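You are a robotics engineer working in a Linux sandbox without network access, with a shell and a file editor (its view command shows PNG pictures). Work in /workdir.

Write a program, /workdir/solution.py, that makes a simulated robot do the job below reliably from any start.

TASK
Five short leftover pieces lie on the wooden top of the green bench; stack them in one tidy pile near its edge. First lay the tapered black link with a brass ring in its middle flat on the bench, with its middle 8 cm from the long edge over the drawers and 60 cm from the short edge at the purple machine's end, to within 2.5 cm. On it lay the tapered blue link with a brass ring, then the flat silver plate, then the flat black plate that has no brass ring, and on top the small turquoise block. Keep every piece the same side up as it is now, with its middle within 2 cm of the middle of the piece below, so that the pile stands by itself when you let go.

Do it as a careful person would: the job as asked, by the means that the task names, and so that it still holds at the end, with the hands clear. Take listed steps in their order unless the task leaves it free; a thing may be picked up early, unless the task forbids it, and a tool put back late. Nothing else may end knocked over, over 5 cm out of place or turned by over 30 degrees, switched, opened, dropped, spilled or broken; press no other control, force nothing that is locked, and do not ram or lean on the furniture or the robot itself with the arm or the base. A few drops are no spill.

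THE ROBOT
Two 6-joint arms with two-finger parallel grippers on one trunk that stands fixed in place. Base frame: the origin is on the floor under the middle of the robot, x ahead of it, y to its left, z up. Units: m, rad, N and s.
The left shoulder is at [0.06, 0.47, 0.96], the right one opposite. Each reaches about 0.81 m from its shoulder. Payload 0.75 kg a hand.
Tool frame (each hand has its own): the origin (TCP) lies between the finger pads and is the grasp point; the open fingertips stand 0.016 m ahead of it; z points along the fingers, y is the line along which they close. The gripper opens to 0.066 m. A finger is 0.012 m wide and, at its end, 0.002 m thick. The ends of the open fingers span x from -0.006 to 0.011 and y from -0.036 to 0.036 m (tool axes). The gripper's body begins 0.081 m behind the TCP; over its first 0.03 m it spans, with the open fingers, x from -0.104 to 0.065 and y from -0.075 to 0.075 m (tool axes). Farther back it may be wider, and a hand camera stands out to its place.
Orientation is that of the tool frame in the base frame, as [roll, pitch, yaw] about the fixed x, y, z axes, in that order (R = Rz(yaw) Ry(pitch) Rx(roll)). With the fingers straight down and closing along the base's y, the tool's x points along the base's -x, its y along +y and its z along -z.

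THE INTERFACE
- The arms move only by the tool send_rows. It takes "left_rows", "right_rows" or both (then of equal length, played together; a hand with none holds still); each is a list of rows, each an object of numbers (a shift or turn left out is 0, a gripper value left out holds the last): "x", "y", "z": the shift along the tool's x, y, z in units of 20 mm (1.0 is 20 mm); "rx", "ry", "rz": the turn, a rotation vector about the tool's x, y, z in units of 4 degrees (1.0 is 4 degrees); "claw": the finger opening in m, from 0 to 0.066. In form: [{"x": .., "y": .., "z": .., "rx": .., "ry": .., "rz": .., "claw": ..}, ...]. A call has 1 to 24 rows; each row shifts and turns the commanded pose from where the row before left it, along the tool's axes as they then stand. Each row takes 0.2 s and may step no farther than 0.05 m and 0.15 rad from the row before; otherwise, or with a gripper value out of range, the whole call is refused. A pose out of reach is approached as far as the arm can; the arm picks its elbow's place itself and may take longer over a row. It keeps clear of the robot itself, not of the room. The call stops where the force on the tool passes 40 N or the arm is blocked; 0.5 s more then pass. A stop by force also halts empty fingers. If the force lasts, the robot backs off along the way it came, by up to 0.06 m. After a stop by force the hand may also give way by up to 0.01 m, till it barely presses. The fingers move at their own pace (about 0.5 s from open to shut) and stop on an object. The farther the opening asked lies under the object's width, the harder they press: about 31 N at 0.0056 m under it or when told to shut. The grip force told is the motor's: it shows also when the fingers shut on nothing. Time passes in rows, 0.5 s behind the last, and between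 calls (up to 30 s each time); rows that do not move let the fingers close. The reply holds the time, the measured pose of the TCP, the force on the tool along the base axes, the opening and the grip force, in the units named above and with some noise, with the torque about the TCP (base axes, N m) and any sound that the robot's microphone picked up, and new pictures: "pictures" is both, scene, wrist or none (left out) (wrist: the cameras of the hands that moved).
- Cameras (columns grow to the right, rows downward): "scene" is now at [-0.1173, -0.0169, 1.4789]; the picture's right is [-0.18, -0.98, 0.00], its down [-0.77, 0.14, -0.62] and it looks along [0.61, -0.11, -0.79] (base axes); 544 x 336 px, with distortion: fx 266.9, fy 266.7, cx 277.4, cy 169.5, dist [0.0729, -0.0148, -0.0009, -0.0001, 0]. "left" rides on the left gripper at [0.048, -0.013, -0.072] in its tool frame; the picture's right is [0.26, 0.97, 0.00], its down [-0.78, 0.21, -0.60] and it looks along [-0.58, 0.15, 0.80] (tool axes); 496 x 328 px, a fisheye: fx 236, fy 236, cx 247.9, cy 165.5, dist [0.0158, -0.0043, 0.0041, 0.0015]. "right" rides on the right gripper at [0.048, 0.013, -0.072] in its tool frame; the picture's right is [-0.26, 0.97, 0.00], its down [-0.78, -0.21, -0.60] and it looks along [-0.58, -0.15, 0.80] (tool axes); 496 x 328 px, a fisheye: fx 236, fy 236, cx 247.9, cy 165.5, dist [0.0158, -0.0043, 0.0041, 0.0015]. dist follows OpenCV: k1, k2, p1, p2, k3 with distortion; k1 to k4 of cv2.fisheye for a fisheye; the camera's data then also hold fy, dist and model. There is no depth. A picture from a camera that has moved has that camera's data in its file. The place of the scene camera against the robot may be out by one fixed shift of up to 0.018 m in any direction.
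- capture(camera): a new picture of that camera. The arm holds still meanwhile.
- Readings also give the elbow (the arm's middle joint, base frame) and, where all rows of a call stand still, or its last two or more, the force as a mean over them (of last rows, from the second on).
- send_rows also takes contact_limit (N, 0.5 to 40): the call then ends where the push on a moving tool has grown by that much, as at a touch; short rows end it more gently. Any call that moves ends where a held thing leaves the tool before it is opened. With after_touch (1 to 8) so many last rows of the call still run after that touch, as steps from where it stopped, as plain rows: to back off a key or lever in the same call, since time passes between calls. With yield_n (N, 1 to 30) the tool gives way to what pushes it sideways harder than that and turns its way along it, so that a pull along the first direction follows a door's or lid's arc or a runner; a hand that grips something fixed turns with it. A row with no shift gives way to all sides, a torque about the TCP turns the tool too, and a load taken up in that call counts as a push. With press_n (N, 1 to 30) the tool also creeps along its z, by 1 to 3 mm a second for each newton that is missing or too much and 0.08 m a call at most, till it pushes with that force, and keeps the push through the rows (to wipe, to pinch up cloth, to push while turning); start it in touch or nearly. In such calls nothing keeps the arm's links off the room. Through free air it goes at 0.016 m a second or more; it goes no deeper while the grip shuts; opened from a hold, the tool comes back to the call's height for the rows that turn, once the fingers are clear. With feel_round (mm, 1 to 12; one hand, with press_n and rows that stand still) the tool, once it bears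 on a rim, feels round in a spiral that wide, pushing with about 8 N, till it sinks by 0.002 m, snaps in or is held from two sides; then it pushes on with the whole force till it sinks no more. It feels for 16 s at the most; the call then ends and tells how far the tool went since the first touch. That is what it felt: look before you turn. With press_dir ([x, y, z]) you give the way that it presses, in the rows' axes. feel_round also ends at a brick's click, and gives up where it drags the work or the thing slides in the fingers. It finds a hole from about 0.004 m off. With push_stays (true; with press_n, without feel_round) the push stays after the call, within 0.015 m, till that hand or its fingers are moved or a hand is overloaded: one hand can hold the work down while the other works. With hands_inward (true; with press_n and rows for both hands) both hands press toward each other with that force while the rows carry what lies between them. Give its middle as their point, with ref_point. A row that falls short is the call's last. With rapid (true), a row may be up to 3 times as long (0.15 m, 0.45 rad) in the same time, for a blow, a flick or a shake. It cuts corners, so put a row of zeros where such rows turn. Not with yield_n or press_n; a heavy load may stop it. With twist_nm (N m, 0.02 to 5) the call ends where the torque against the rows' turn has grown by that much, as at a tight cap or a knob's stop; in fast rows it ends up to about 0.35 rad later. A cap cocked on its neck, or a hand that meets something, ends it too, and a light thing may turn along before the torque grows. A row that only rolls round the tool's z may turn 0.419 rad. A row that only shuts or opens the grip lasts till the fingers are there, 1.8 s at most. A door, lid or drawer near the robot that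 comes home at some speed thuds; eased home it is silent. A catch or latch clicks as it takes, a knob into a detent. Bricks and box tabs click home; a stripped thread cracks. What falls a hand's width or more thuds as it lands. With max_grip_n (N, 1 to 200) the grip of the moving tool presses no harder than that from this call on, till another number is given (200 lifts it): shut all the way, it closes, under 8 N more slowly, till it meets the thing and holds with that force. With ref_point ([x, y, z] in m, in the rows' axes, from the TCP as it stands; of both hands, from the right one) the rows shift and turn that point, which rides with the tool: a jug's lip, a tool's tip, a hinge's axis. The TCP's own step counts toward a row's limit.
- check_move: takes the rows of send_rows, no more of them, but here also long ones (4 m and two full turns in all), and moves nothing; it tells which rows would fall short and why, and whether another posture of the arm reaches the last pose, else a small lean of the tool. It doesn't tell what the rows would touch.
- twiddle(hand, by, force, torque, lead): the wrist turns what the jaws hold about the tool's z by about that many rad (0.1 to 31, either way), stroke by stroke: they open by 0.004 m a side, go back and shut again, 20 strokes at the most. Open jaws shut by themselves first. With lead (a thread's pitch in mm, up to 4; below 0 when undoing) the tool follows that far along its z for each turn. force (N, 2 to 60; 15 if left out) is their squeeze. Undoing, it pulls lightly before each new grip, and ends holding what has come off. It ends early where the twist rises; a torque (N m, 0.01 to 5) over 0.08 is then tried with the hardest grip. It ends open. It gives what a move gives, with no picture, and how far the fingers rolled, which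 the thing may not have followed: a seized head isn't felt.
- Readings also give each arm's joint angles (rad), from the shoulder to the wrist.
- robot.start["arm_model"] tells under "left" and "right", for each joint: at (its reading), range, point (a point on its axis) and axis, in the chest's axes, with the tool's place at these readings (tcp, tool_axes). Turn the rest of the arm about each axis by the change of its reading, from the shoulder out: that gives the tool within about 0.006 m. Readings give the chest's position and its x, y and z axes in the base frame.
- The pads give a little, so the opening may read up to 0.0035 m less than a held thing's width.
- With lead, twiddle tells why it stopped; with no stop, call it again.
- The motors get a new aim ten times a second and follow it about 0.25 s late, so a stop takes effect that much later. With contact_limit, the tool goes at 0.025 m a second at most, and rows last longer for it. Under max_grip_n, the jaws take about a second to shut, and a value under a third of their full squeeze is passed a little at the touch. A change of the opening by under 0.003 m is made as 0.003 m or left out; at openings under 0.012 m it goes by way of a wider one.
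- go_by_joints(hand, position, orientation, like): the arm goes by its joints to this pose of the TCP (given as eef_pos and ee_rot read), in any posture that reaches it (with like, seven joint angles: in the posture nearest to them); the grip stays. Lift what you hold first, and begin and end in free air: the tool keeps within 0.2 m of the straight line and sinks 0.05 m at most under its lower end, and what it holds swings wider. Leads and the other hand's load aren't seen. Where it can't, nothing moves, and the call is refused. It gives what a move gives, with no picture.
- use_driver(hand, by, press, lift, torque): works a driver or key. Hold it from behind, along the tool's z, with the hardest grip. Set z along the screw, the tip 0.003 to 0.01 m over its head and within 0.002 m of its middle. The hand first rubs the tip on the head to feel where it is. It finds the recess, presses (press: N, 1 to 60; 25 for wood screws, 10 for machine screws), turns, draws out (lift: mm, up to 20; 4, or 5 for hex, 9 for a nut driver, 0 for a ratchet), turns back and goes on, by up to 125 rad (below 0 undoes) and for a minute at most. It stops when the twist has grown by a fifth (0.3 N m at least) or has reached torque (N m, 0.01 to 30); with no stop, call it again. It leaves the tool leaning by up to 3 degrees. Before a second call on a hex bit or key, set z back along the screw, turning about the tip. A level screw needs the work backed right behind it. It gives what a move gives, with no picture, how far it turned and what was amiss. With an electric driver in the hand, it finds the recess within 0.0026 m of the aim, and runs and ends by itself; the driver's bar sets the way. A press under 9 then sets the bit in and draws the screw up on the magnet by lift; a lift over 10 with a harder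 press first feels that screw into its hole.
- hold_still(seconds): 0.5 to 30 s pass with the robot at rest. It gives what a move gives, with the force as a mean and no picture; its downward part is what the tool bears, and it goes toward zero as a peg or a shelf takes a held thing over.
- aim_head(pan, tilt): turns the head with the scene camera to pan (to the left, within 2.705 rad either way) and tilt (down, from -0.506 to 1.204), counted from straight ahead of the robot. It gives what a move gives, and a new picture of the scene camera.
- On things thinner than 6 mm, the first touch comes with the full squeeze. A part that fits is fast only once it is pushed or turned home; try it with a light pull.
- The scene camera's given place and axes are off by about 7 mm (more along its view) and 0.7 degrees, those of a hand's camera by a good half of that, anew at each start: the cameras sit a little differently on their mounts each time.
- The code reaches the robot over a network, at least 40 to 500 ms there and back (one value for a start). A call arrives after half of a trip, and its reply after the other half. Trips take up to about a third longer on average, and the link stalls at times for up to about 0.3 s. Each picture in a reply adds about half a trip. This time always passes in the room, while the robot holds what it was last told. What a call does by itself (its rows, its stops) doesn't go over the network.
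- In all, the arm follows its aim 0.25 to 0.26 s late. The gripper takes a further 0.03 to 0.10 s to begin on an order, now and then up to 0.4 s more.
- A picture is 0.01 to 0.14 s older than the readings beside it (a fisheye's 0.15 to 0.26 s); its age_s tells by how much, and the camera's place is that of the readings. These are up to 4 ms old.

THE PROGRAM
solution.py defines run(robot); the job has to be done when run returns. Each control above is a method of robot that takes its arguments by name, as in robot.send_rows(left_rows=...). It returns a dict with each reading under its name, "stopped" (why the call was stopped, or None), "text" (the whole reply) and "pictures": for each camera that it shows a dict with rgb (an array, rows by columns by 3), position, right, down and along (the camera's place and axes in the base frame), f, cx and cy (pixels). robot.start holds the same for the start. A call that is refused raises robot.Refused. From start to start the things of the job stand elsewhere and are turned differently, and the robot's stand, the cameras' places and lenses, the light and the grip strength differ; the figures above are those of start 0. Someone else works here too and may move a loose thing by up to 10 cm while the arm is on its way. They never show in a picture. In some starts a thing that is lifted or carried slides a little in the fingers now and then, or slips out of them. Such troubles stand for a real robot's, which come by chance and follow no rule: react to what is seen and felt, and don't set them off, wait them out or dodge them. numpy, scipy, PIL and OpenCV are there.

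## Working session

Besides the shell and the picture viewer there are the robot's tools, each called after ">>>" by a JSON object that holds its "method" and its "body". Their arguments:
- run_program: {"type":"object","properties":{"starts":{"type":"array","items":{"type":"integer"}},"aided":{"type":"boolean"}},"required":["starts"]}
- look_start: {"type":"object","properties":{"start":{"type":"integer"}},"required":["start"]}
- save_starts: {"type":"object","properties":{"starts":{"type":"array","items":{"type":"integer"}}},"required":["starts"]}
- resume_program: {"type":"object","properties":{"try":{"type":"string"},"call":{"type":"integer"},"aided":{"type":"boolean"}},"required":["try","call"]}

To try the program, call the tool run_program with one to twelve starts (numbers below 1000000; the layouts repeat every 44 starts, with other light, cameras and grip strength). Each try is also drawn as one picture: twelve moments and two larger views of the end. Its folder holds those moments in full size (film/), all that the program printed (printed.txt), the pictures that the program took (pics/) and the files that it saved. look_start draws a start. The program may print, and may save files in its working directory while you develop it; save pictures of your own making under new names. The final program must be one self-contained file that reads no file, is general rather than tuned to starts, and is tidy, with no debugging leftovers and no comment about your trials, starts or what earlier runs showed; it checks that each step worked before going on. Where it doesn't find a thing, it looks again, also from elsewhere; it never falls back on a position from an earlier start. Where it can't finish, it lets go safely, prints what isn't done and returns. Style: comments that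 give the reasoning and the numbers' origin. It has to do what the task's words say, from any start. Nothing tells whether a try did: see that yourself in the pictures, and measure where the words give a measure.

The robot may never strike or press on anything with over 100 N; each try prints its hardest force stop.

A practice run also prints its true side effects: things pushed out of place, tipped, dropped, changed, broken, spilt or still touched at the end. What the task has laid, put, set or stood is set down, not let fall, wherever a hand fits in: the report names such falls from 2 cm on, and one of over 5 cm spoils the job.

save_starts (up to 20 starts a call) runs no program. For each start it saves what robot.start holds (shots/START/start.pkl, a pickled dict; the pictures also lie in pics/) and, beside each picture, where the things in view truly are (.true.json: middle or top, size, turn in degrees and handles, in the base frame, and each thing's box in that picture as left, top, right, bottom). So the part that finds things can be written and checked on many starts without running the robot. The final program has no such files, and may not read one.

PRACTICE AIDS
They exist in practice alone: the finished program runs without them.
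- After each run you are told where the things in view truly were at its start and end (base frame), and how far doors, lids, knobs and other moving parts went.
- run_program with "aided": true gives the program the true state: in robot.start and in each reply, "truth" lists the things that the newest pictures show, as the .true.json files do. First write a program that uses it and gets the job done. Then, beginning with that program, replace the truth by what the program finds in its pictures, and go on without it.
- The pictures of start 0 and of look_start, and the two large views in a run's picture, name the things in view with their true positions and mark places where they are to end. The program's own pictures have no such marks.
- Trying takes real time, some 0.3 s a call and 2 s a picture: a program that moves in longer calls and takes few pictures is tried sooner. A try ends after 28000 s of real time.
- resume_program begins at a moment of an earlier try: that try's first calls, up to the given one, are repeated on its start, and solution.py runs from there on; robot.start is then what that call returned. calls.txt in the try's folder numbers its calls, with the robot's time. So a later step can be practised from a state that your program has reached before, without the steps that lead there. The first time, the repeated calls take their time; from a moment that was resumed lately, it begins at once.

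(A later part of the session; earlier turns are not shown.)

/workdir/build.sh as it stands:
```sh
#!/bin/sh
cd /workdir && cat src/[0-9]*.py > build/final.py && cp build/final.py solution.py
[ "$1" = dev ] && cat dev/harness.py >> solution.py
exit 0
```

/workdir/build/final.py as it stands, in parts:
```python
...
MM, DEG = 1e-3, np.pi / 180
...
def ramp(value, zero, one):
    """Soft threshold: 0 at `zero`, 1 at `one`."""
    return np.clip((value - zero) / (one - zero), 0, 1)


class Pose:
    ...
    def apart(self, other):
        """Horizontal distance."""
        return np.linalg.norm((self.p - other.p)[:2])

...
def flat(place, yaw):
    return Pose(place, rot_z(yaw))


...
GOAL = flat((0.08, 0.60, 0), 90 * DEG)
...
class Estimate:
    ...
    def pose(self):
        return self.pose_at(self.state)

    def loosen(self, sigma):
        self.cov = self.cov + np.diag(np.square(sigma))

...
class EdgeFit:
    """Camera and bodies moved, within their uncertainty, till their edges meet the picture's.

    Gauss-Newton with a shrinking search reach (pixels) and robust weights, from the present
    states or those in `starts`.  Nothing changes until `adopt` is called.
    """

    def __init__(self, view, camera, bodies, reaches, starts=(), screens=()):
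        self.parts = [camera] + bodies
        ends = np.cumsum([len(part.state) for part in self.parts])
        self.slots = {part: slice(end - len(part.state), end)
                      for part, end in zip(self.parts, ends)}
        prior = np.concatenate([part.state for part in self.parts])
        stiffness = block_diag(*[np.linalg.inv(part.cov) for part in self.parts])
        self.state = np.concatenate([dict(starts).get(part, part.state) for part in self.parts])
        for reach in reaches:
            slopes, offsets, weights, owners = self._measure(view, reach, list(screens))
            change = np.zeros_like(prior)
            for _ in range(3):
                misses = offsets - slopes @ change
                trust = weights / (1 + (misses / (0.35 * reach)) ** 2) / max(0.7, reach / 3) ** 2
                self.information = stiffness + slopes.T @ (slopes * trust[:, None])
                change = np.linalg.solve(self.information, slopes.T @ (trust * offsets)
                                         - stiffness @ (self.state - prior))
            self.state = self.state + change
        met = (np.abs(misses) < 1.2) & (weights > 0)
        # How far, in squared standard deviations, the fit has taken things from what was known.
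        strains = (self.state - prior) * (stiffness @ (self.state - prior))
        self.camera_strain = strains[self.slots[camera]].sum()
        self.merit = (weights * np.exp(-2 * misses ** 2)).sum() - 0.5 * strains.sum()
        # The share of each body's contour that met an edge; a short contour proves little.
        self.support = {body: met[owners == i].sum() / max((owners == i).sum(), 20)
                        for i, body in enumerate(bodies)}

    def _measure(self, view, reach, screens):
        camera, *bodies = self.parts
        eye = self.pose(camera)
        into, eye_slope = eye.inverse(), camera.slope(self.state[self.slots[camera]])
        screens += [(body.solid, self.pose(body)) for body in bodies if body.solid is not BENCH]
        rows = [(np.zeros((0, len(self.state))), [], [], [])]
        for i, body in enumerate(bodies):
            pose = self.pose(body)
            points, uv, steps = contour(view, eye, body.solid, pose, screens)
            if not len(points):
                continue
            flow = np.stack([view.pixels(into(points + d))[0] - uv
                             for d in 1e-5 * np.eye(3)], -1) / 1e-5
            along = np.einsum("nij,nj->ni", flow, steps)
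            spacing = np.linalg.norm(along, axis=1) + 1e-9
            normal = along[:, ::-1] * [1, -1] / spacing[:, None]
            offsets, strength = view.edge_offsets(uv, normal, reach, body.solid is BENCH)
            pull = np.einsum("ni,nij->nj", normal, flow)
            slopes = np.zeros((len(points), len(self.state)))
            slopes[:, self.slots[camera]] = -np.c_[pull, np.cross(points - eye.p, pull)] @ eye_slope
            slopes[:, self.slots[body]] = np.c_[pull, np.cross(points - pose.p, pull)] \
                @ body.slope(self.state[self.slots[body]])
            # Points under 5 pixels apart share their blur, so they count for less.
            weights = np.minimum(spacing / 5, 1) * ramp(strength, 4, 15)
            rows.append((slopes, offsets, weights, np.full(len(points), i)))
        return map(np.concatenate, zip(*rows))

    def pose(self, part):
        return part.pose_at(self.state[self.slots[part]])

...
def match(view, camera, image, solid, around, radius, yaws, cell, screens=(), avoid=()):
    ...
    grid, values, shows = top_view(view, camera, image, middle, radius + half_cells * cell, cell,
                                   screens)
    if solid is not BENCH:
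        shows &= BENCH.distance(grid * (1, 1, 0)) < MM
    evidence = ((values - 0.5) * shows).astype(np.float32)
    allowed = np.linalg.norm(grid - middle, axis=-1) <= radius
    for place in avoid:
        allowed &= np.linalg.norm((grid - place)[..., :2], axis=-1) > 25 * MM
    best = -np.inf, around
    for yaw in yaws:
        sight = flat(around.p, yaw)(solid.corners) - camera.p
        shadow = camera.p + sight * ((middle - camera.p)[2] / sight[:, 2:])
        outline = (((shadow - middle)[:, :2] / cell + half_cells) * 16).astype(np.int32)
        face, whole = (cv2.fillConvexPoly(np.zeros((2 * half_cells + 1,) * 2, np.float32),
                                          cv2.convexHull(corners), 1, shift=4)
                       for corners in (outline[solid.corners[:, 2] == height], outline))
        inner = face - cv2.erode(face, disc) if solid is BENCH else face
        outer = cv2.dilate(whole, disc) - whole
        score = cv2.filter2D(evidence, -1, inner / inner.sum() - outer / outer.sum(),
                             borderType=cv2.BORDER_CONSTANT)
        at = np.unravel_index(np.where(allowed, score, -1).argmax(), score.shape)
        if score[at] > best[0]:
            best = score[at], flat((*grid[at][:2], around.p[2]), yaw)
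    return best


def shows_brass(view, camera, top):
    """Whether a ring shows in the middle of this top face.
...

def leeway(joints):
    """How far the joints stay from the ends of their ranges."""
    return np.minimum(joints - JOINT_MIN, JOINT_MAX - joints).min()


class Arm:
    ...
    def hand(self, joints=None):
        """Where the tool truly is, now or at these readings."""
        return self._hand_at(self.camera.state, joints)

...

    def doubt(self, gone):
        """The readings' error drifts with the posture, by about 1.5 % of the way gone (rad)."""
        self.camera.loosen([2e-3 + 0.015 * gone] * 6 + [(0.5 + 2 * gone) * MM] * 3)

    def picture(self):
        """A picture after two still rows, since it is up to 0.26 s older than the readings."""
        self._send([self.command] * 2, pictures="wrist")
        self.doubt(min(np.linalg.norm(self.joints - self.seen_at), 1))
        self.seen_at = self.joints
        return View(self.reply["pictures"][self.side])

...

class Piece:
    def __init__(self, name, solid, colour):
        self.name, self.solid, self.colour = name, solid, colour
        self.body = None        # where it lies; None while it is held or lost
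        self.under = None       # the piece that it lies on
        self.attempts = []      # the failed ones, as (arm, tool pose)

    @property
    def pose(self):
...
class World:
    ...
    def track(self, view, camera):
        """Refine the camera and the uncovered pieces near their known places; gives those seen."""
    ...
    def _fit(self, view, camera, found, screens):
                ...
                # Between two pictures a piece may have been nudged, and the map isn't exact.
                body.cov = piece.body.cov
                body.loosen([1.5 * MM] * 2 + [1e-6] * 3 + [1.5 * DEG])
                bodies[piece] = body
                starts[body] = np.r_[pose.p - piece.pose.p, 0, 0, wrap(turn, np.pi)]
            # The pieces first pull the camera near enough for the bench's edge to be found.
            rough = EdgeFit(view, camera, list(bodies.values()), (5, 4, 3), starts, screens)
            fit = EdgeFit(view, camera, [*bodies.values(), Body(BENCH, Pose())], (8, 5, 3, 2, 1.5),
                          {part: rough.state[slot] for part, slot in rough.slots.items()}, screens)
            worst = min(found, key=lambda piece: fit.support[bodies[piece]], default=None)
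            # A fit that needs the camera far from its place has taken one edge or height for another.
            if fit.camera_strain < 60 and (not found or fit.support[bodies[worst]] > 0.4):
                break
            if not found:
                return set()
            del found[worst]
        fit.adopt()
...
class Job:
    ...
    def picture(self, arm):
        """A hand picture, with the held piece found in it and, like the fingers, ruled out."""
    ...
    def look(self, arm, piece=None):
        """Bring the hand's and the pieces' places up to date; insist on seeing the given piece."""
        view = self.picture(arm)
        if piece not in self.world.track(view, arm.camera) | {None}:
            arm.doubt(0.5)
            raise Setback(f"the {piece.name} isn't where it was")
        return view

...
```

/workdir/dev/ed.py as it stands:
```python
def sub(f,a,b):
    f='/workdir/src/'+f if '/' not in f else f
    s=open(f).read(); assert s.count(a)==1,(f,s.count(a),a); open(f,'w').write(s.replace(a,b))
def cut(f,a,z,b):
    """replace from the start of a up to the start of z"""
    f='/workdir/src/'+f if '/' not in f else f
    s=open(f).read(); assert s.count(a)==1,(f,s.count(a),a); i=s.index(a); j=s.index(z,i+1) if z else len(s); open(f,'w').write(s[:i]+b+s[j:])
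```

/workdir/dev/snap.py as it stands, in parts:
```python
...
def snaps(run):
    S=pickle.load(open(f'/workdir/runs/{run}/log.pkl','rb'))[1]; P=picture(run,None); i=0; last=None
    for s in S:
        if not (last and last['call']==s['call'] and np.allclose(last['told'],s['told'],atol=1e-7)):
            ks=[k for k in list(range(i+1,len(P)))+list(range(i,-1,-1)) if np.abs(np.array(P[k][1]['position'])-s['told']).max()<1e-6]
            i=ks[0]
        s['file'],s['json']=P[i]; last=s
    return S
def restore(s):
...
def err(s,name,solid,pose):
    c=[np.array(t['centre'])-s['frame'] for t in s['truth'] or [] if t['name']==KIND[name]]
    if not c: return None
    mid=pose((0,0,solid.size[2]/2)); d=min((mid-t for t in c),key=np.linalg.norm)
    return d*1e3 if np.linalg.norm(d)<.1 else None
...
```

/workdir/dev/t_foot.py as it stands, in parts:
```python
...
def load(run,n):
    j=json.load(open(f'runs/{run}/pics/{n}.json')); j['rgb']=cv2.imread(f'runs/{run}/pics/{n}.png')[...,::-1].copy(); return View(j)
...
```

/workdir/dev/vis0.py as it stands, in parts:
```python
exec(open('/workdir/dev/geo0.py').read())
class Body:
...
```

View /workdir/pics/a.png

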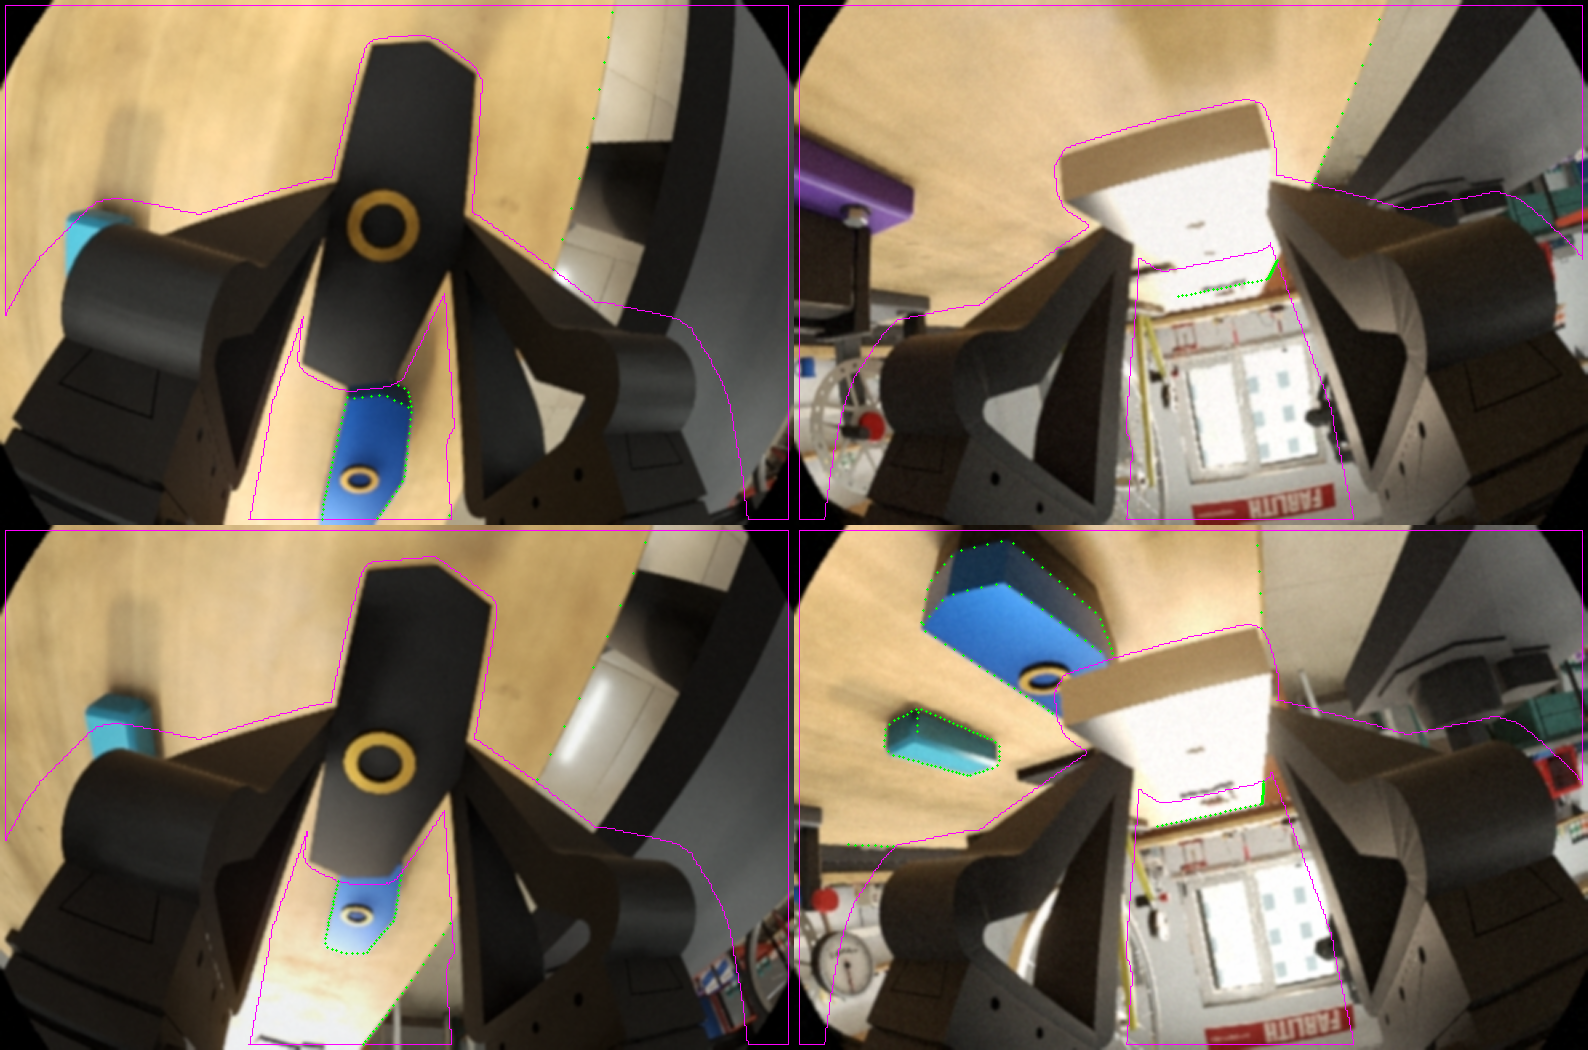

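```bash
cd /workdir; cat > /tmp/e3.py <<'EOF'
import sys; sys.path.insert(0,'/workdir/dev')
from ed import *
import glob
F=lambda n: glob.glob('/workdir/src/%s*'%n)[0]
# hidden parts of the top count against a match
sub(F('30'),'''        if score[at] > best[0]:
            best = score[at], flat((*grid[at][:2], around.p[2]), yaw)
    return best
''','''        if score[at] > best[0]:
            unseen = cv2.filter2D(1 - shows.astype(np.float32), -1, inner / inner.sum())[at]
            best = score[at], flat((*grid[at][:2], around.p[2]), yaw), unseen
    # A gap in the wood, shaped like the solid but hidden, is no sign of it.
    return best[0] - 0.5 * best[2], best[1]
''')
sub(F('30'),"best = -np.inf, around\n","best = -np.inf, around, 0\n")
sub(F('30'),'''reaches, starts=(), screens=()):
        self.parts = [camera] + bodies
''','''reaches, starts=(), screens=(), worth=np.inf):
        self.parts, self.worth = [camera] + bodies, worth
''')
sub(F('30'),'''ramp(strength, 4, 15)
''','''ramp(strength, 4, 15)
            weights *= min(1, self.worth / (weights.sum() + 1e-9))
''')
sub(F('30'),'''    states or those in `starts`.  Nothing changes until `adopt` is called.
''','''    states or those in `starts`.  Blur and glare shift all of a body's edges alike, so together
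    they count as `worth` points at most.  Nothing changes until `adopt` is called.
''')
sub(F('50'),'''rough.slots.items()}, screens)''','''rough.slots.items()}, screens, WORTH)''')
sub(F('50'),'''class Piece:''','''WORTH = 8


class Piece:''')
cut(F('40'),"    def doubt(self","    def picture(self",'''    def doubt(self, gone):
        """The readings' error drifts by about 2 mm and half a degree for each rad gone."""
        self.camera.loosen((gone + 0.15) * DRIFT)

''')
sub(F('40'),"self.doubt(min(np.linalg.norm(self.joints - self.seen_at), 1))","self.doubt(np.linalg.norm(self.joints - self.seen_at))")
sub(F('40'),'''

def leeway''','''DRIFT = np.repeat([2.5e-3, 8e-3, 1 * MM], 3)


def leeway''')
sub(F('70'),"arm.doubt(0.5)","arm.doubt(2)")
EOF
python3 /tmp/e3.py; ./build.sh dev
cat > dev/t_seq.py <<'EOF'
from snap import *
import final
def seq(run,verbose=False,upto=10**6):
    keep={}; out=[]
    for s in snaps(run):
        if not s['arm'] or s['call']>upto: continue
        w,v,cam,arm=restore(s)
        if arm.side in keep:
            cam.state,cam.cov,q=keep[arm.side]; arm.doubt(np.linalg.norm(arm.joints-q))
        S=[]; f=EdgeFit.__init__
        def g(self,*a,**k): f(self,*a,**k); S.append(self.camera_strain)
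        EdgeFit.__init__=g; seen=w.track(v,cam); EdgeFit.__init__=f
        keep[arm.side]=cam.state,cam.cov,arm.joints
        e=rel=None
        if arm.load:
            e=err(s,arm.name,arm.load.solid,arm.hand()@arm.load.pose)
            for p in seen:
                if p.pose.apart(GOAL)<.02 and e is not None and err(s,p.name,p.solid,p.pose) is not None: rel=e-err(s,p.name,p.solid,p.pose)
        out.append((s['call'],e,rel,S[1],len(seen)))
        if verbose: print(run,out[-1],[p.name for p in seen])
    return out
if __name__=='__main__':
    final.WORTH=float(sys.argv[1]); final.DRIFT=final.DRIFT*float(sys.argv[2]); O=[]
    for a in sys.argv[3:]:
        r,u=a.split(':'); O+=seq(r,False,int(u))
    E=np.array([o[1] for o in O if o[1] is not None]); R=np.array([o[2] for o in O if o[2] is not None]); S=np.array([o[3] for o in O])
    print(sys.argv[1:3],len(E),'load rms',np.sqrt((E**2).mean(0)),'max',np.abs(E).max(0),'rel rms',np.sqrt((R**2).mean(0)),'max',np.abs(R).max(0),'strain',np.percentile(S,[50,90,100]),'seen',sum(o[4] for o in O))
EOF
export PYTHONPATH=$PYTHONPATH:dev OMP_NUM_THREADS=1; R="010_start0:231 010_start1:317 010_start5:999"; (for p in "1000 4" "1000 1" "8 1"; do python3 dev/t_seq.py $p $R; done) & (for p in "20 1" "4 1" "8 0.5"; do python3 dev/t_seq.py $p $R; done); wait
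```

```text
['20', '1'] 42 load rms [ 7.8 11.6  5.2] max [36.8 37.9 18.3] rel rms [3.  0.9 1. ] max [9.9 1.6 1.9] strain [ 0.7  3.9 21.1] seen 109
['1000', '4'] 42 load rms [4.5 8.8 4.1] max [21.7 39.5 15.8] rel rms [2.8 1.1 1.6] max [8.9 2.1 2.7] strain [ 0.5  3.  40.6] seen 116
['4', '1'] 42 load rms [2.1 1.7 0.8] max [4.1 3.7 2.5] rel rms [2.8 1.9 1.1] max [9.  5.9 2.9] strain [0.3 1.7 7. ] seen 120
['1000', '1'] 42 load rms [ 7.6 12.1  4.6] max [34.9 40.9 16.2] rel rms [3.  0.8 1.1] max [9.9 1.6 2.1] strain [ 0.9  4.7 63.5] seen 108
['8', '0.5'] 42 load rms [2.2 1.9 0.8] max [4.  4.5 2.3] rel rms [2.9 1.1 1.1] max [9.5 2.2 2.8] strain [ 0.5  2.8 12.3] seen 120
['8', '1'] 42 load rms [2.1 1.7 0.8] max [4.2 3.8 2.1] rel rms [2.8 1.3 0.8] max [9.6 3.1 1.9] strain [ 0.4  2.4 12.3] seen 120
```

```bash
cd /workdir; cat > /tmp/t.py <<'EOF'
from t_seq import *
final.WORTH=float(sys.argv[1])
for r,u in (('010_start0',231),('010_start1',317),('010_start5',999)):
    k=0
    for o in seq(r,False,u):
        if (o[1] is not None and np.abs(o[1]).max()>6) or (o[2] is not None and np.abs(o[2]).max()>3) or o[3]>8:
            k+=1
            if k<6: print(sys.argv[1],r,*o)
EOF
export PYTHONPATH=$PYTHONPATH:dev OMP_NUM_THREADS=1; python3 /tmp/t.py 8 > /tmp/o1 & python3 /tmp/t.py 20 >/tmp/o2; wait; cat /tmp/o1 /tmp/o2
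```

```text
8 010_start0 22 None None 12.290534476111858 0
8 010_start0 212 [-3.3 -2.3  0.6] [-9.6 -3.1  0.8] 1.9462755328703936 1
8 010_start1 296 [0.4 1.7 0.9] [-3.8 -1.9  1.9] 0.9809571941444473 1
20 010_start0 22 None None 15.264078657600258 1
20 010_start0 48 [21.5 37.7 15.5] None 0.008146002326214704 0
20 010_start0 51 [14.4 36.8 17.3] None 0.11923717830515344 0
20 010_start0 130 [36.8 35.5 15. ] None 0.08710408746496891 0
20 010_start0 133 [19.5 37.9 18.3] None 21.08349351183093 0
20 010_start1 134 [ 1.2 -1.   0.9] [-1.  -0.2  1.3] 15.959232511347238 1
20 010_start1 296 [0.5 3.5 0.9] [-3.6  0.8  1.9] 1.7906236496187855 1
```

```bash
cd /workdir; ls; wc -l src/*.py; cat src/00_head.py src/10_geometry.py src/20_things.py
```

```text
build
build.sh
dev
pics
runs
shots
solution.py
src
start0
tab.py
   21 src/00_head.py
  114 src/10_geometry.py
   57 src/20_things.py
  279 src/30_vision.py
  232 src/40_arm.py
  247 src/50_world.py
  249 src/60_plan.py
  257 src/70_job.py
 1456 total
"""Stack five leftover pieces in one pile near the front edge of the green bench.

The head camera finds the bench and the pieces.  The arms' readings are several degrees off,
so each grip and each set-down is aimed with the hand's own camera, by fitting the known
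shapes to the edges in its picture.  After every move the job looks again and works out what
is left to do, which also covers a piece that slipped or that somebody else moved.

All places are in the bench's frame: the origin is the top's corner between the long edge over
the drawers and the short edge at the purple machine; x runs into the bench, y along it, z up.
"""
import itertools
from collections import namedtuple
from contextlib import suppress
from functools import cached_property

import cv2
import numpy as np
from scipy.linalg import block_diag
from scipy.spatial import ConvexHull
from scipy.spatial.transform import Rotation

MM, DEG = 1e-3, np.pi / 180
UP = np.array([0.0, 0.0, 1.0])


# ---------------------------------------------------------------- geometry

def rot_y(angle):
    c, s = np.cos(angle), np.sin(angle)
    return np.array([[c, 0, s], [0, 1, 0], [-s, 0, c]])


def rot_z(angle):
    c, s = np.cos(angle), np.sin(angle)
    return np.array([[c, -s, 0], [s, c, 0], [0, 0, 1]])


def wrap(angle, period=2 * np.pi):
    return (angle + period / 2) % period - period / 2


def ramp(value, zero, one):
    """Soft threshold: 0 at `zero`, 1 at `one`."""
    return np.clip((value - zero) / (one - zero), 0, 1)


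class Pose:
    """Rigid transform; `a @ b` chains two of them and `a(points)` applies one."""

    def __init__(self, p=(0, 0, 0), R=None):
        self.p = np.array(p, float)
        self.R = np.eye(3) if R is None else R

    def __matmul__(self, other):
        return Pose(self(other.p), self.R @ other.R)

    def __call__(self, points):
        return np.asarray(points) @ self.R.T + self.p

    def inverse(self):
        return Pose(-self.p @ self.R, self.R.T)

    def shifted(self, by):
        return Pose(self.p + by, self.R)

    def nudged(self, by):
        """Shifted by by[:3] and turned about its own origin by by[3:], in the outer axes."""
        return Pose(self.p + by[:3], Rotation.from_rotvec(by[3:]).as_matrix() @ self.R)

    def minus(self, other):
        """The nudge that takes `other` to this pose."""
        return np.r_[self.p - other.p, Rotation.from_matrix(self.R @ other.R.T).as_rotvec()]

    def apart(self, other):
        """Horizontal distance."""
        return np.linalg.norm((self.p - other.p)[:2])

    @property
    def yaw(self):
        return np.arctan2(self.R[1, 0], self.R[0, 0])


def flat(place, yaw):
    return Pose(place, rot_z(yaw))


class Solid:
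    """Convex shape: its bounding planes, and points along its edges with the two faces there."""

    def __init__(self, corners_mm, step_mm=4.0):
        self.corners = np.array(corners_mm, float) * MM
        self.size = np.ptp(self.corners, axis=0)
        hull = ConvexHull(self.corners)
        self.planes = np.unique(hull.equations.round(6), axis=0)
        rows = []
        for i, j in ((i, j) for i, near in enumerate(hull.neighbors) for j in near if i < j):
            n1, n2 = hull.equations[[i, j], :3]
            if n1 @ n2 < 0.995:
                a, b = self.corners[np.intersect1d(hull.simplices[i], hull.simplices[j])]
                count = round(np.linalg.norm(b - a) / MM / step_mm)
                rows += [(a + (b - a) * (k + 0.5) / count, (b - a) / count, n1, n2)
                         for k in range(count)]
        self.points, self.steps, self.face1, self.face2 = np.array(rows).transpose(1, 0, 2)

    def hides(self, eye, points):
        """Whether the solid lies between the eye and each point; its own skin doesn't count."""
        start = self.planes[:, :3] @ eye + self.planes[:, 3] + 0.3 * MM
        rate = (points - eye) @ self.planes[:, :3].T + 1e-12
        crossing = -start / rate
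        enter = np.where(rate < 0, crossing, 0).max(-1)
        leave = np.where(rate > 0, crossing, 1).min(-1)
        return np.maximum(enter, 0) < np.minimum(leave, 1)

    def distance(self, points):
        """Distance of points outside the solid (a lower bound), negative inside."""
        return (points @ self.planes[:, :3].T + self.planes[:, 3]).max(-1)


def box(xs, ys, zs):
    return list(itertools.product(xs, ys, zs))


def prism(outline, zs):
    return [(x, y, z) for x, y in outline for z in zs]


def hidden(things, eye, points):
    """Which points are hidden from the eye by any of the (solid, pose) things."""
    result = np.zeros(points.shape[:-1], bool)
    for solid, pose in things:
        into = pose.inverse()
        result |= solid.hides(into(eye), into(points))
    return result


# ---------------------------------------------------------------- shapes (mm, measured)

BENCH = Solid(box((0, 688), (0, 1600), (-40, 0)), 15)
BENCH_HEIGHT = 0.9

# What is bolted to the bench, boxed so that the hands keep off it.
FIXTURES = [(Solid(box(*span), 10), Pose()) for span in (
    ((210, 310), (70, 470), (0, 20)),        # purple machine: foot,
    ((232, 288), (150, 462), (0, 68)),       # rail,
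    ((212, 305), (190, 240), (0, 75)),       # clamp,
    ((215, 305), (20, 150), (0, 125)),       # head with crank,
    ((275, 305), (205, 235), (0, 150)),      # lever
    ((435, 555), (548, 692), (0, 16)),       # rotor gauge: foot,
    ((402, 470), (662, 688), (82, 108)),     # feeler,
    ((412, 450), (658, 732), (135, 205)),    # dial,
    ((440, 490), (540, 720), (0, 260)),      # disc
    ((272, 555), (1020, 1342), (0, 18)),     # wheel stand: foot,
    ((280, 540), (1140, 1430), (0, 500)),    # posts
    ((560, 688), (70, 370), (0, 320)),       # boxes of spokes
)]
FIXTURES.append((Solid([(x, 1180 + 325 * np.cos(angle), 420 + 325 * np.sin(angle))      # wheel
                        for x in (395, 435) for angle in np.arange(16) * np.pi / 8], 10), Pose()))

# A piece's frame lies in its underside, under its middle, with x along its length.
LINK_OUTLINE = np.array([(-45, -18), (45, -18), (50, -4), (45, 10), (0, 18), (-45, 10), (-50, -4)])
LINK, LINK_TURNED = Solid(prism(LINK_OUTLINE, (0, 16))), Solid(prism(-LINK_OUTLINE, (0, 16)))
TURNED = {LINK: LINK_TURNED, LINK_TURNED: LINK}     # only a link differs end for end
PLATE = Solid(box((-40, 40), (-20, 20), (0, 10)))
BLOCK = Solid(box((-39, 39), (-15, 15), (3, 17)) + box((-36, 36), (-12, 12), (0, 20)))

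# The pile from the bottom up, and where the task wants its middle.
ORDER = [("black link", LINK, "black"), ("blue link", LINK, "blue"),
         ("silver plate", PLATE, "silver"), ("black plate", PLATE, "black"),
         ("turquoise block", BLOCK, "turquoise")]
GOAL = flat((0.08, 0.60, 0), 90 * DEG)

# A finger in the tool's axes, with y counted outward from its tip's inner face.
BLADE = prism([(-5, 0), (5, 0), (-5, 2), (5, 2)], [16]) + box([15], (6, 27), [-38]) \
    + box([-31], (8, 27), [-54])
KNUCKLE = box((-31, 25), (6, 28), (-44, -58)) + box((-31, 15), (6, 28), (-36, -90))
FINGERS = {side: [Solid(np.array(part) * [1, side, 1]) for part in (BLADE, KNUCKLE)]
           for side in (1, -1)}
TIP_AHEAD, TIP_HALF_WIDTH, WIDE_OPEN = 16 * MM, 5 * MM, 66 * MM
BODY = [Solid(box(*span), 10) for span in (
    ((-33, 33), (-75, 75), (-81, -104)),     # the fingers' rail
    ((-38, 38), (-38, 38), (-104, -240)),    # motor and wrist
    ((-108, -33), (-25, 25), (-90, -137)),   # the housing on its bracket
    ((33, 65), (-26, 26), (-68, -98)),       # the hand's camera
)]


def fingers(opening):
    """Blade and knuckle of one finger, then of the other, as (solid, pose in the tool)."""
    return [(solid, Pose((0, side * opening / 2, 0)))
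            for side in FINGERS for solid in FINGERS[side]]
```

```bash
cd /workdir; cat src/30_vision.py
```

```text
# ---------------------------------------------------------------- vision

class Estimate:
    """A pose that depends on uncertain numbers: their mean (state) and covariance."""

    def __init__(self, pose_at, sigma):
        self.pose_at = pose_at
        self.state = np.zeros(len(sigma))
        self.cov = np.diag(np.square(sigma))

    @property
    def pose(self):
        return self.pose_at(self.state)

    def loosen(self, sigma):
        self.cov = self.cov + np.diag(np.square(sigma))

    def slope(self, state):
        """The nudge of the pose per unit of each of the numbers."""
        here, step = self.pose_at(state), 1e-5
        return np.stack([self.pose_at(state + d).minus(here) / step
                         for d in step * np.eye(len(state))], 1)


class Body(Estimate):
    """A solid near a given pose; sigma covers its shift and its turn."""

    def __init__(self, solid, pose, sigma=(1e-6,) * 6):
        super().__init__(pose.nudged, sigma)
        self.solid = solid


class View:
    """One picture: its lens, its colours, and the part of it that the hand doesn't cover."""

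    def __init__(self, picture):
        self.rgb = cv2.GaussianBlur(picture["rgb"].astype(np.float32), (0, 0), 0.7)
        self.focal = np.array([picture["f"], picture["fy"]])
        self.centre = np.array([picture["cx"], picture["cy"]])
        self.dist, self.fisheye = picture["dist"], picture["model"] == "fisheye"
        axes = np.array([picture["right"], picture["down"], picture["along"]]).T
        self.told = Pose(picture["position"], Rotation.from_matrix(axes).as_matrix())
        self.free = np.zeros(self.rgb.shape[:2], np.uint8)
        self.free[3:-3, 3:-3] = 1

    def pixels(self, points):
        """Pixels of points in the camera's frame, and whether they show."""
        x, y, z = np.moveaxis(points, -1, 0)
        k = self.dist
        if self.fisheye:
            radius = np.hypot(x, y) + 1e-12
            angle = np.minimum(np.arctan2(radius, z), 1.6)
            scale = angle * np.polyval([*k[3::-1], 1], angle ** 2) / radius
            u, v, in_lens = x * scale, y * scale, angle < 1.07    # black corners lie beyond
        else:
            a, b = np.clip([x, y] / np.maximum(z, 1e-6), -2, 2)
            r2 = a * a + b * b
            scale = np.polyval([k[4], k[1], k[0], 1], r2)
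            u = a * scale + 2 * k[2] * a * b + k[3] * (r2 + 2 * a * a)
            v = b * scale + 2 * k[3] * a * b + k[2] * (r2 + 2 * b * b)
            in_lens = r2 < 3
        uv = np.stack([u, v], -1) * self.focal + self.centre
        column, row = np.moveaxis(np.clip(uv, 0, np.array(self.free.shape[::-1]) - 1), -1, 0)
        return uv, in_lens & (self.free[row.astype(int), column.astype(int)] > 0)

    def cover(self, things, camera):
        """Rule out the pixels that these things take up, with a rim of 3 pixels."""
        for solid, pose in things:
            outline = cv2.convexHull(self.pixels((camera.inverse() @ pose)(solid.points))[0]
                                     .round().astype(np.int32))
            cv2.fillConvexPoly(self.free, outline, 0)
            cv2.polylines(self.free, [outline], True, 0, 6)

    @staticmethod
    def sample(image, uv):
        return cv2.remap(image, uv.astype(np.float32), None, cv2.INTER_LINEAR,
                         borderMode=cv2.BORDER_REPLICATE)

    @cached_property
    def likeness(self):
        """For each colour, how much every pixel looks like it (0 to 1).

        Red minus blue over brightness (warmth) is 0.3 to 0.6 for wood, half of the wood's for
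        the floor, within 0.15 of zero for black and silver, and under -0.4 for blue and
        turquoise.  Green lies 0.3 to 0.6 of the way from red to blue in the first of these and
        over 0.7 in the second.  Black has under 0.6 of the wood's brightness, silver over 0.7.
        Green minus blue over brightness is up to 0.45 for wood and 0.8 for the yellow stool.
        """
        red, green, blue = np.moveaxis(self.rgb, -1, 0)
        bright = self.rgb.mean(-1) + 1
        warmth, yellow = (red - blue) / bright, ramp((green - blue) / bright, 0.5, 0.65)
        woody = (warmth > 0.25) & (bright > 80)
        if woody.any():
            wood_warmth, wood_bright = np.percentile(warmth[woody], 65), np.median(bright[woody])
        else:
            wood_warmth, wood_bright = 0.45, 160.0
        bright = bright / wood_bright
        warmth = warmth * np.minimum(bright / 0.75, 1)       # colours bleed into dark pixels
        hue = (green - red) / np.maximum(blue - red, 1)
        other = np.maximum(ramp(warmth / wood_warmth, 0.7, 0.4), ramp(bright, 0.68, 0.48))
        grey, cold = other * ramp(warmth, -0.4, -0.2), ramp(warmth, -0.05, -0.25)
        images = {"wood": ramp(warmth / wood_warmth, 0.55, 0.8) * (1 - yellow),
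                  "any": other,
                  "black": grey * ramp(bright, 0.75, 0.55),
                  "silver": grey * ramp(bright, 0.5, 0.7),
                  "blue": cold * ramp(hue, 0.7, 0.6) * ramp(hue, -0.1, 0.1),
                  "turquoise": cold * ramp(hue, 0.6, 0.7)}
        return {colour: image.astype(np.float32) for colour, image in images.items()}

    def edge_offsets(self, uv, normal, reach, wood_ends=False):
        """Distance along each normal to the best colour edge within reach, and its strength.

        With wood_ends, edges don't count whose darker side is wood, such as the bench's rim.
        """
        offsets = np.arange(-np.ceil(reach) - 1, np.ceil(reach) + 1.1, 0.5)
        line = uv[:, None] + offsets[:, None] * normal[:, None]
        tangent = normal[:, None, ::-1] * [1, -1]
        colour = sum(self.sample(self.rgb, line + k * tangent) for k in (-1.2, 0, 1.2)) / 3
        change = np.linalg.norm(colour[:, 2:] - colour[:, :-2], axis=-1)
        before, here, after = change[:, :-2], change[:, 1:-1], change[:, 2:]
        offsets = offsets[2:-2]
        # Grain and wood figure stay under 5 grey levels a pixel.
        peaks = (here >= before) & (here > after) & (here > 5)
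        if wood_ends:
            darker = np.sign((colour[:, 1:-3] - colour[:, 3:-1]).sum(-1))[..., None]
            beyond = line[:, 2:-2] + 2.5 * darker * normal[:, None]
            peaks &= self.sample(self.likeness["wood"], beyond) < 0.5
        merit = peaks * np.sqrt(here) * np.exp(-(offsets / reach) ** 2)
        best = np.arange(len(uv)), merit.argmax(1)
        bend = np.minimum(before[best] - 2 * here[best] + after[best], -1e-6)
        return (offsets[best[1]] + 0.25 * (before[best] - after[best]) / bend * peaks[best],
                here[best] * peaks[best])


def contour(view, camera, solid, pose, screens):
    """Edge points of a solid that show: their places, pixels and steps along the edge."""
    towards = pose.inverse()(camera.p) - solid.points
    towards /= np.linalg.norm(towards, axis=1)[:, None]
    facing1, facing2 = (towards * solid.face1).sum(1), (towards * solid.face2).sum(1)
    keep = facing1 * facing2 < 0
    if solid is not BENCH:      # whose top and rim look alike; on the pieces square edges show
        keep |= (np.minimum(facing1, facing2) > 0.15) & ((solid.face1 * solid.face2).sum(1) < 0.3)
    points = pose(solid.points[keep])
    uv, shows = view.pixels(camera.inverse()(points))
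    shows &= ~hidden(screens, camera.p, points)
    return points[shows], uv[shows], solid.steps[keep][shows] @ pose.R.T


class EdgeFit:
    """Camera and bodies moved, within their uncertainty, till their edges meet the picture's.

    Gauss-Newton with a shrinking search reach (pixels) and robust weights, from the present
    states or those in `starts`.  Blur and glare shift all of a body's edges alike, so together
    they count as `worth` points at most.  Nothing changes until `adopt` is called.
    """

    def __init__(self, view, camera, bodies, reaches, starts=(), screens=(), worth=np.inf):
        self.parts, self.worth = [camera] + bodies, worth
        ends = np.cumsum([len(part.state) for part in self.parts])
        self.slots = {part: slice(end - len(part.state), end)
                      for part, end in zip(self.parts, ends)}
        prior = np.concatenate([part.state for part in self.parts])
        stiffness = block_diag(*[np.linalg.inv(part.cov) for part in self.parts])
        self.state = np.concatenate([dict(starts).get(part, part.state) for part in self.parts])
        for reach in reaches:
            slopes, offsets, weights, owners = self._measure(view, reach, list(screens))
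            change = np.zeros_like(prior)
            for _ in range(3):
                misses = offsets - slopes @ change
                trust = weights / (1 + (misses / (0.35 * reach)) ** 2) / max(0.7, reach / 3) ** 2
                self.information = stiffness + slopes.T @ (slopes * trust[:, None])
                change = np.linalg.solve(self.information, slopes.T @ (trust * offsets)
                                         - stiffness @ (self.state - prior))
            self.state = self.state + change
        met = (np.abs(misses) < 1.2) & (weights > 0)
        # How far, in squared standard deviations, the fit has taken things from what was known.
        strains = (self.state - prior) * (stiffness @ (self.state - prior))
        self.camera_strain = strains[self.slots[camera]].sum()
        self.merit = (weights * np.exp(-2 * misses ** 2)).sum() - 0.5 * strains.sum()
        # The share of each body's contour that met an edge; a short contour proves little.
        self.support = {body: met[owners == i].sum() / max((owners == i).sum(), 20)
                        for i, body in enumerate(bodies)}

    def _measure(self, view, reach, screens):
        camera, *bodies = self.parts
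        eye = self.pose(camera)
        into, eye_slope = eye.inverse(), camera.slope(self.state[self.slots[camera]])
        screens += [(body.solid, self.pose(body)) for body in bodies if body.solid is not BENCH]
        rows = [(np.zeros((0, len(self.state))), [], [], [])]
        for i, body in enumerate(bodies):
            pose = self.pose(body)
            points, uv, steps = contour(view, eye, body.solid, pose, screens)
            if not len(points):
                continue
            flow = np.stack([view.pixels(into(points + d))[0] - uv
                             for d in 1e-5 * np.eye(3)], -1) / 1e-5
            along = np.einsum("nij,nj->ni", flow, steps)
            spacing = np.linalg.norm(along, axis=1) + 1e-9
            normal = along[:, ::-1] * [1, -1] / spacing[:, None]
            offsets, strength = view.edge_offsets(uv, normal, reach, body.solid is BENCH)
            pull = np.einsum("ni,nij->nj", normal, flow)
            slopes = np.zeros((len(points), len(self.state)))
            slopes[:, self.slots[camera]] = -np.c_[pull, np.cross(points - eye.p, pull)] @ eye_slope
            slopes[:, self.slots[body]] = np.c_[pull, np.cross(points - pose.p, pull)] \
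                @ body.slope(self.state[self.slots[body]])
            # Points under 5 pixels apart share their blur, so they count for less.
            weights = np.minimum(spacing / 5, 1) * ramp(strength, 4, 15)
            weights *= min(1, self.worth / (weights.sum() + 1e-9))
            rows.append((slopes, offsets, weights, np.full(len(points), i)))
        return map(np.concatenate, zip(*rows))

    def pose(self, part):
        return part.pose_at(self.state[self.slots[part]])

    def adopt(self):
        cov = np.linalg.inv(self.information)
        for part, slot in self.slots.items():
            part.state, part.cov = self.state[slot], cov[slot, slot]


def top_view(view, camera, image, centre, half, cell, screens):
    """The image on a square grid in the level plane through centre; which cells show."""
    ticks = np.arange(-round(half / cell), round(half / cell) + 1) * cell
    grid = centre + np.stack([*np.meshgrid(ticks, ticks), np.zeros((len(ticks),) * 2)], -1)
    uv, shows = view.pixels(camera.inverse()(grid))
    shows[shows] = ~hidden(screens, camera.p, grid[shows])
    return grid, view.sample(image, uv), shows


def match(view, camera, image, solid, around, radius, yaws, cell, screens=(), avoid=()):
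    """Best (score, pose) of a solid lying flat within radius of the pose `around`.

    The score is the image's mean on the solid's top less that in a band round its silhouette:
    1 for a perfect patch, 0 for an even area.  The sides, which may mirror the wood, and what
    doesn't show count for nothing.
    """
    band_cells = round((40 if solid is BENCH else 9) * MM / cell)
    half_cells = round(1.3 * np.abs(solid.corners).max() / cell) + band_cells
    height = solid.corners[:, 2].max()
    middle = around.p + UP * height
    disc = cv2.getStructuringElement(cv2.MORPH_ELLIPSE, (2 * band_cells + 1,) * 2)
    grid, values, shows = top_view(view, camera, image, middle, radius + half_cells * cell, cell,
                                   screens)
    if solid is not BENCH:
        shows &= BENCH.distance(grid * (1, 1, 0)) < MM
    evidence = ((values - 0.5) * shows).astype(np.float32)
    allowed = np.linalg.norm(grid - middle, axis=-1) <= radius
    for place in avoid:
        allowed &= np.linalg.norm((grid - place)[..., :2], axis=-1) > 25 * MM
    best = -np.inf, around, 0
    for yaw in yaws:
        sight = flat(around.p, yaw)(solid.corners) - camera.p
        shadow = camera.p + sight * ((middle - camera.p)[2] / sight[:, 2:])
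        outline = (((shadow - middle)[:, :2] / cell + half_cells) * 16).astype(np.int32)
        face, whole = (cv2.fillConvexPoly(np.zeros((2 * half_cells + 1,) * 2, np.float32),
                                          cv2.convexHull(corners), 1, shift=4)
                       for corners in (outline[solid.corners[:, 2] == height], outline))
        inner = face - cv2.erode(face, disc) if solid is BENCH else face
        outer = cv2.dilate(whole, disc) - whole
        score = cv2.filter2D(evidence, -1, inner / inner.sum() - outer / outer.sum(),
                             borderType=cv2.BORDER_CONSTANT)
        at = np.unravel_index(np.where(allowed, score, -1).argmax(), score.shape)
        if score[at] > best[0]:
            unseen = cv2.filter2D(1 - shows.astype(np.float32), -1, inner / inner.sum())[at]
            best = score[at], flat((*grid[at][:2], around.p[2]), yaw), unseen
    # A gap in the wood, shaped like the solid but hidden, is no sign of it.
    return best[0] - 0.5 * best[2], best[1]


def shows_brass(view, camera, top):
    """Whether a ring shows in the middle of this top face.

    There, red minus blue stands 25 grey levels or more over what it is towards the ends.
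    """
    spots = np.array([box((x - 7, x, x + 7), (-7, 0, 7), [0]) for x in (-25, 0, 25)]) * MM
    colours = view.sample(view.rgb, view.pixels(camera.inverse()(top(spots)))[0]).mean(1)
    return (colours[:, 0] - colours[:, 2]) @ (-0.5, 1, -0.5) > 13
```

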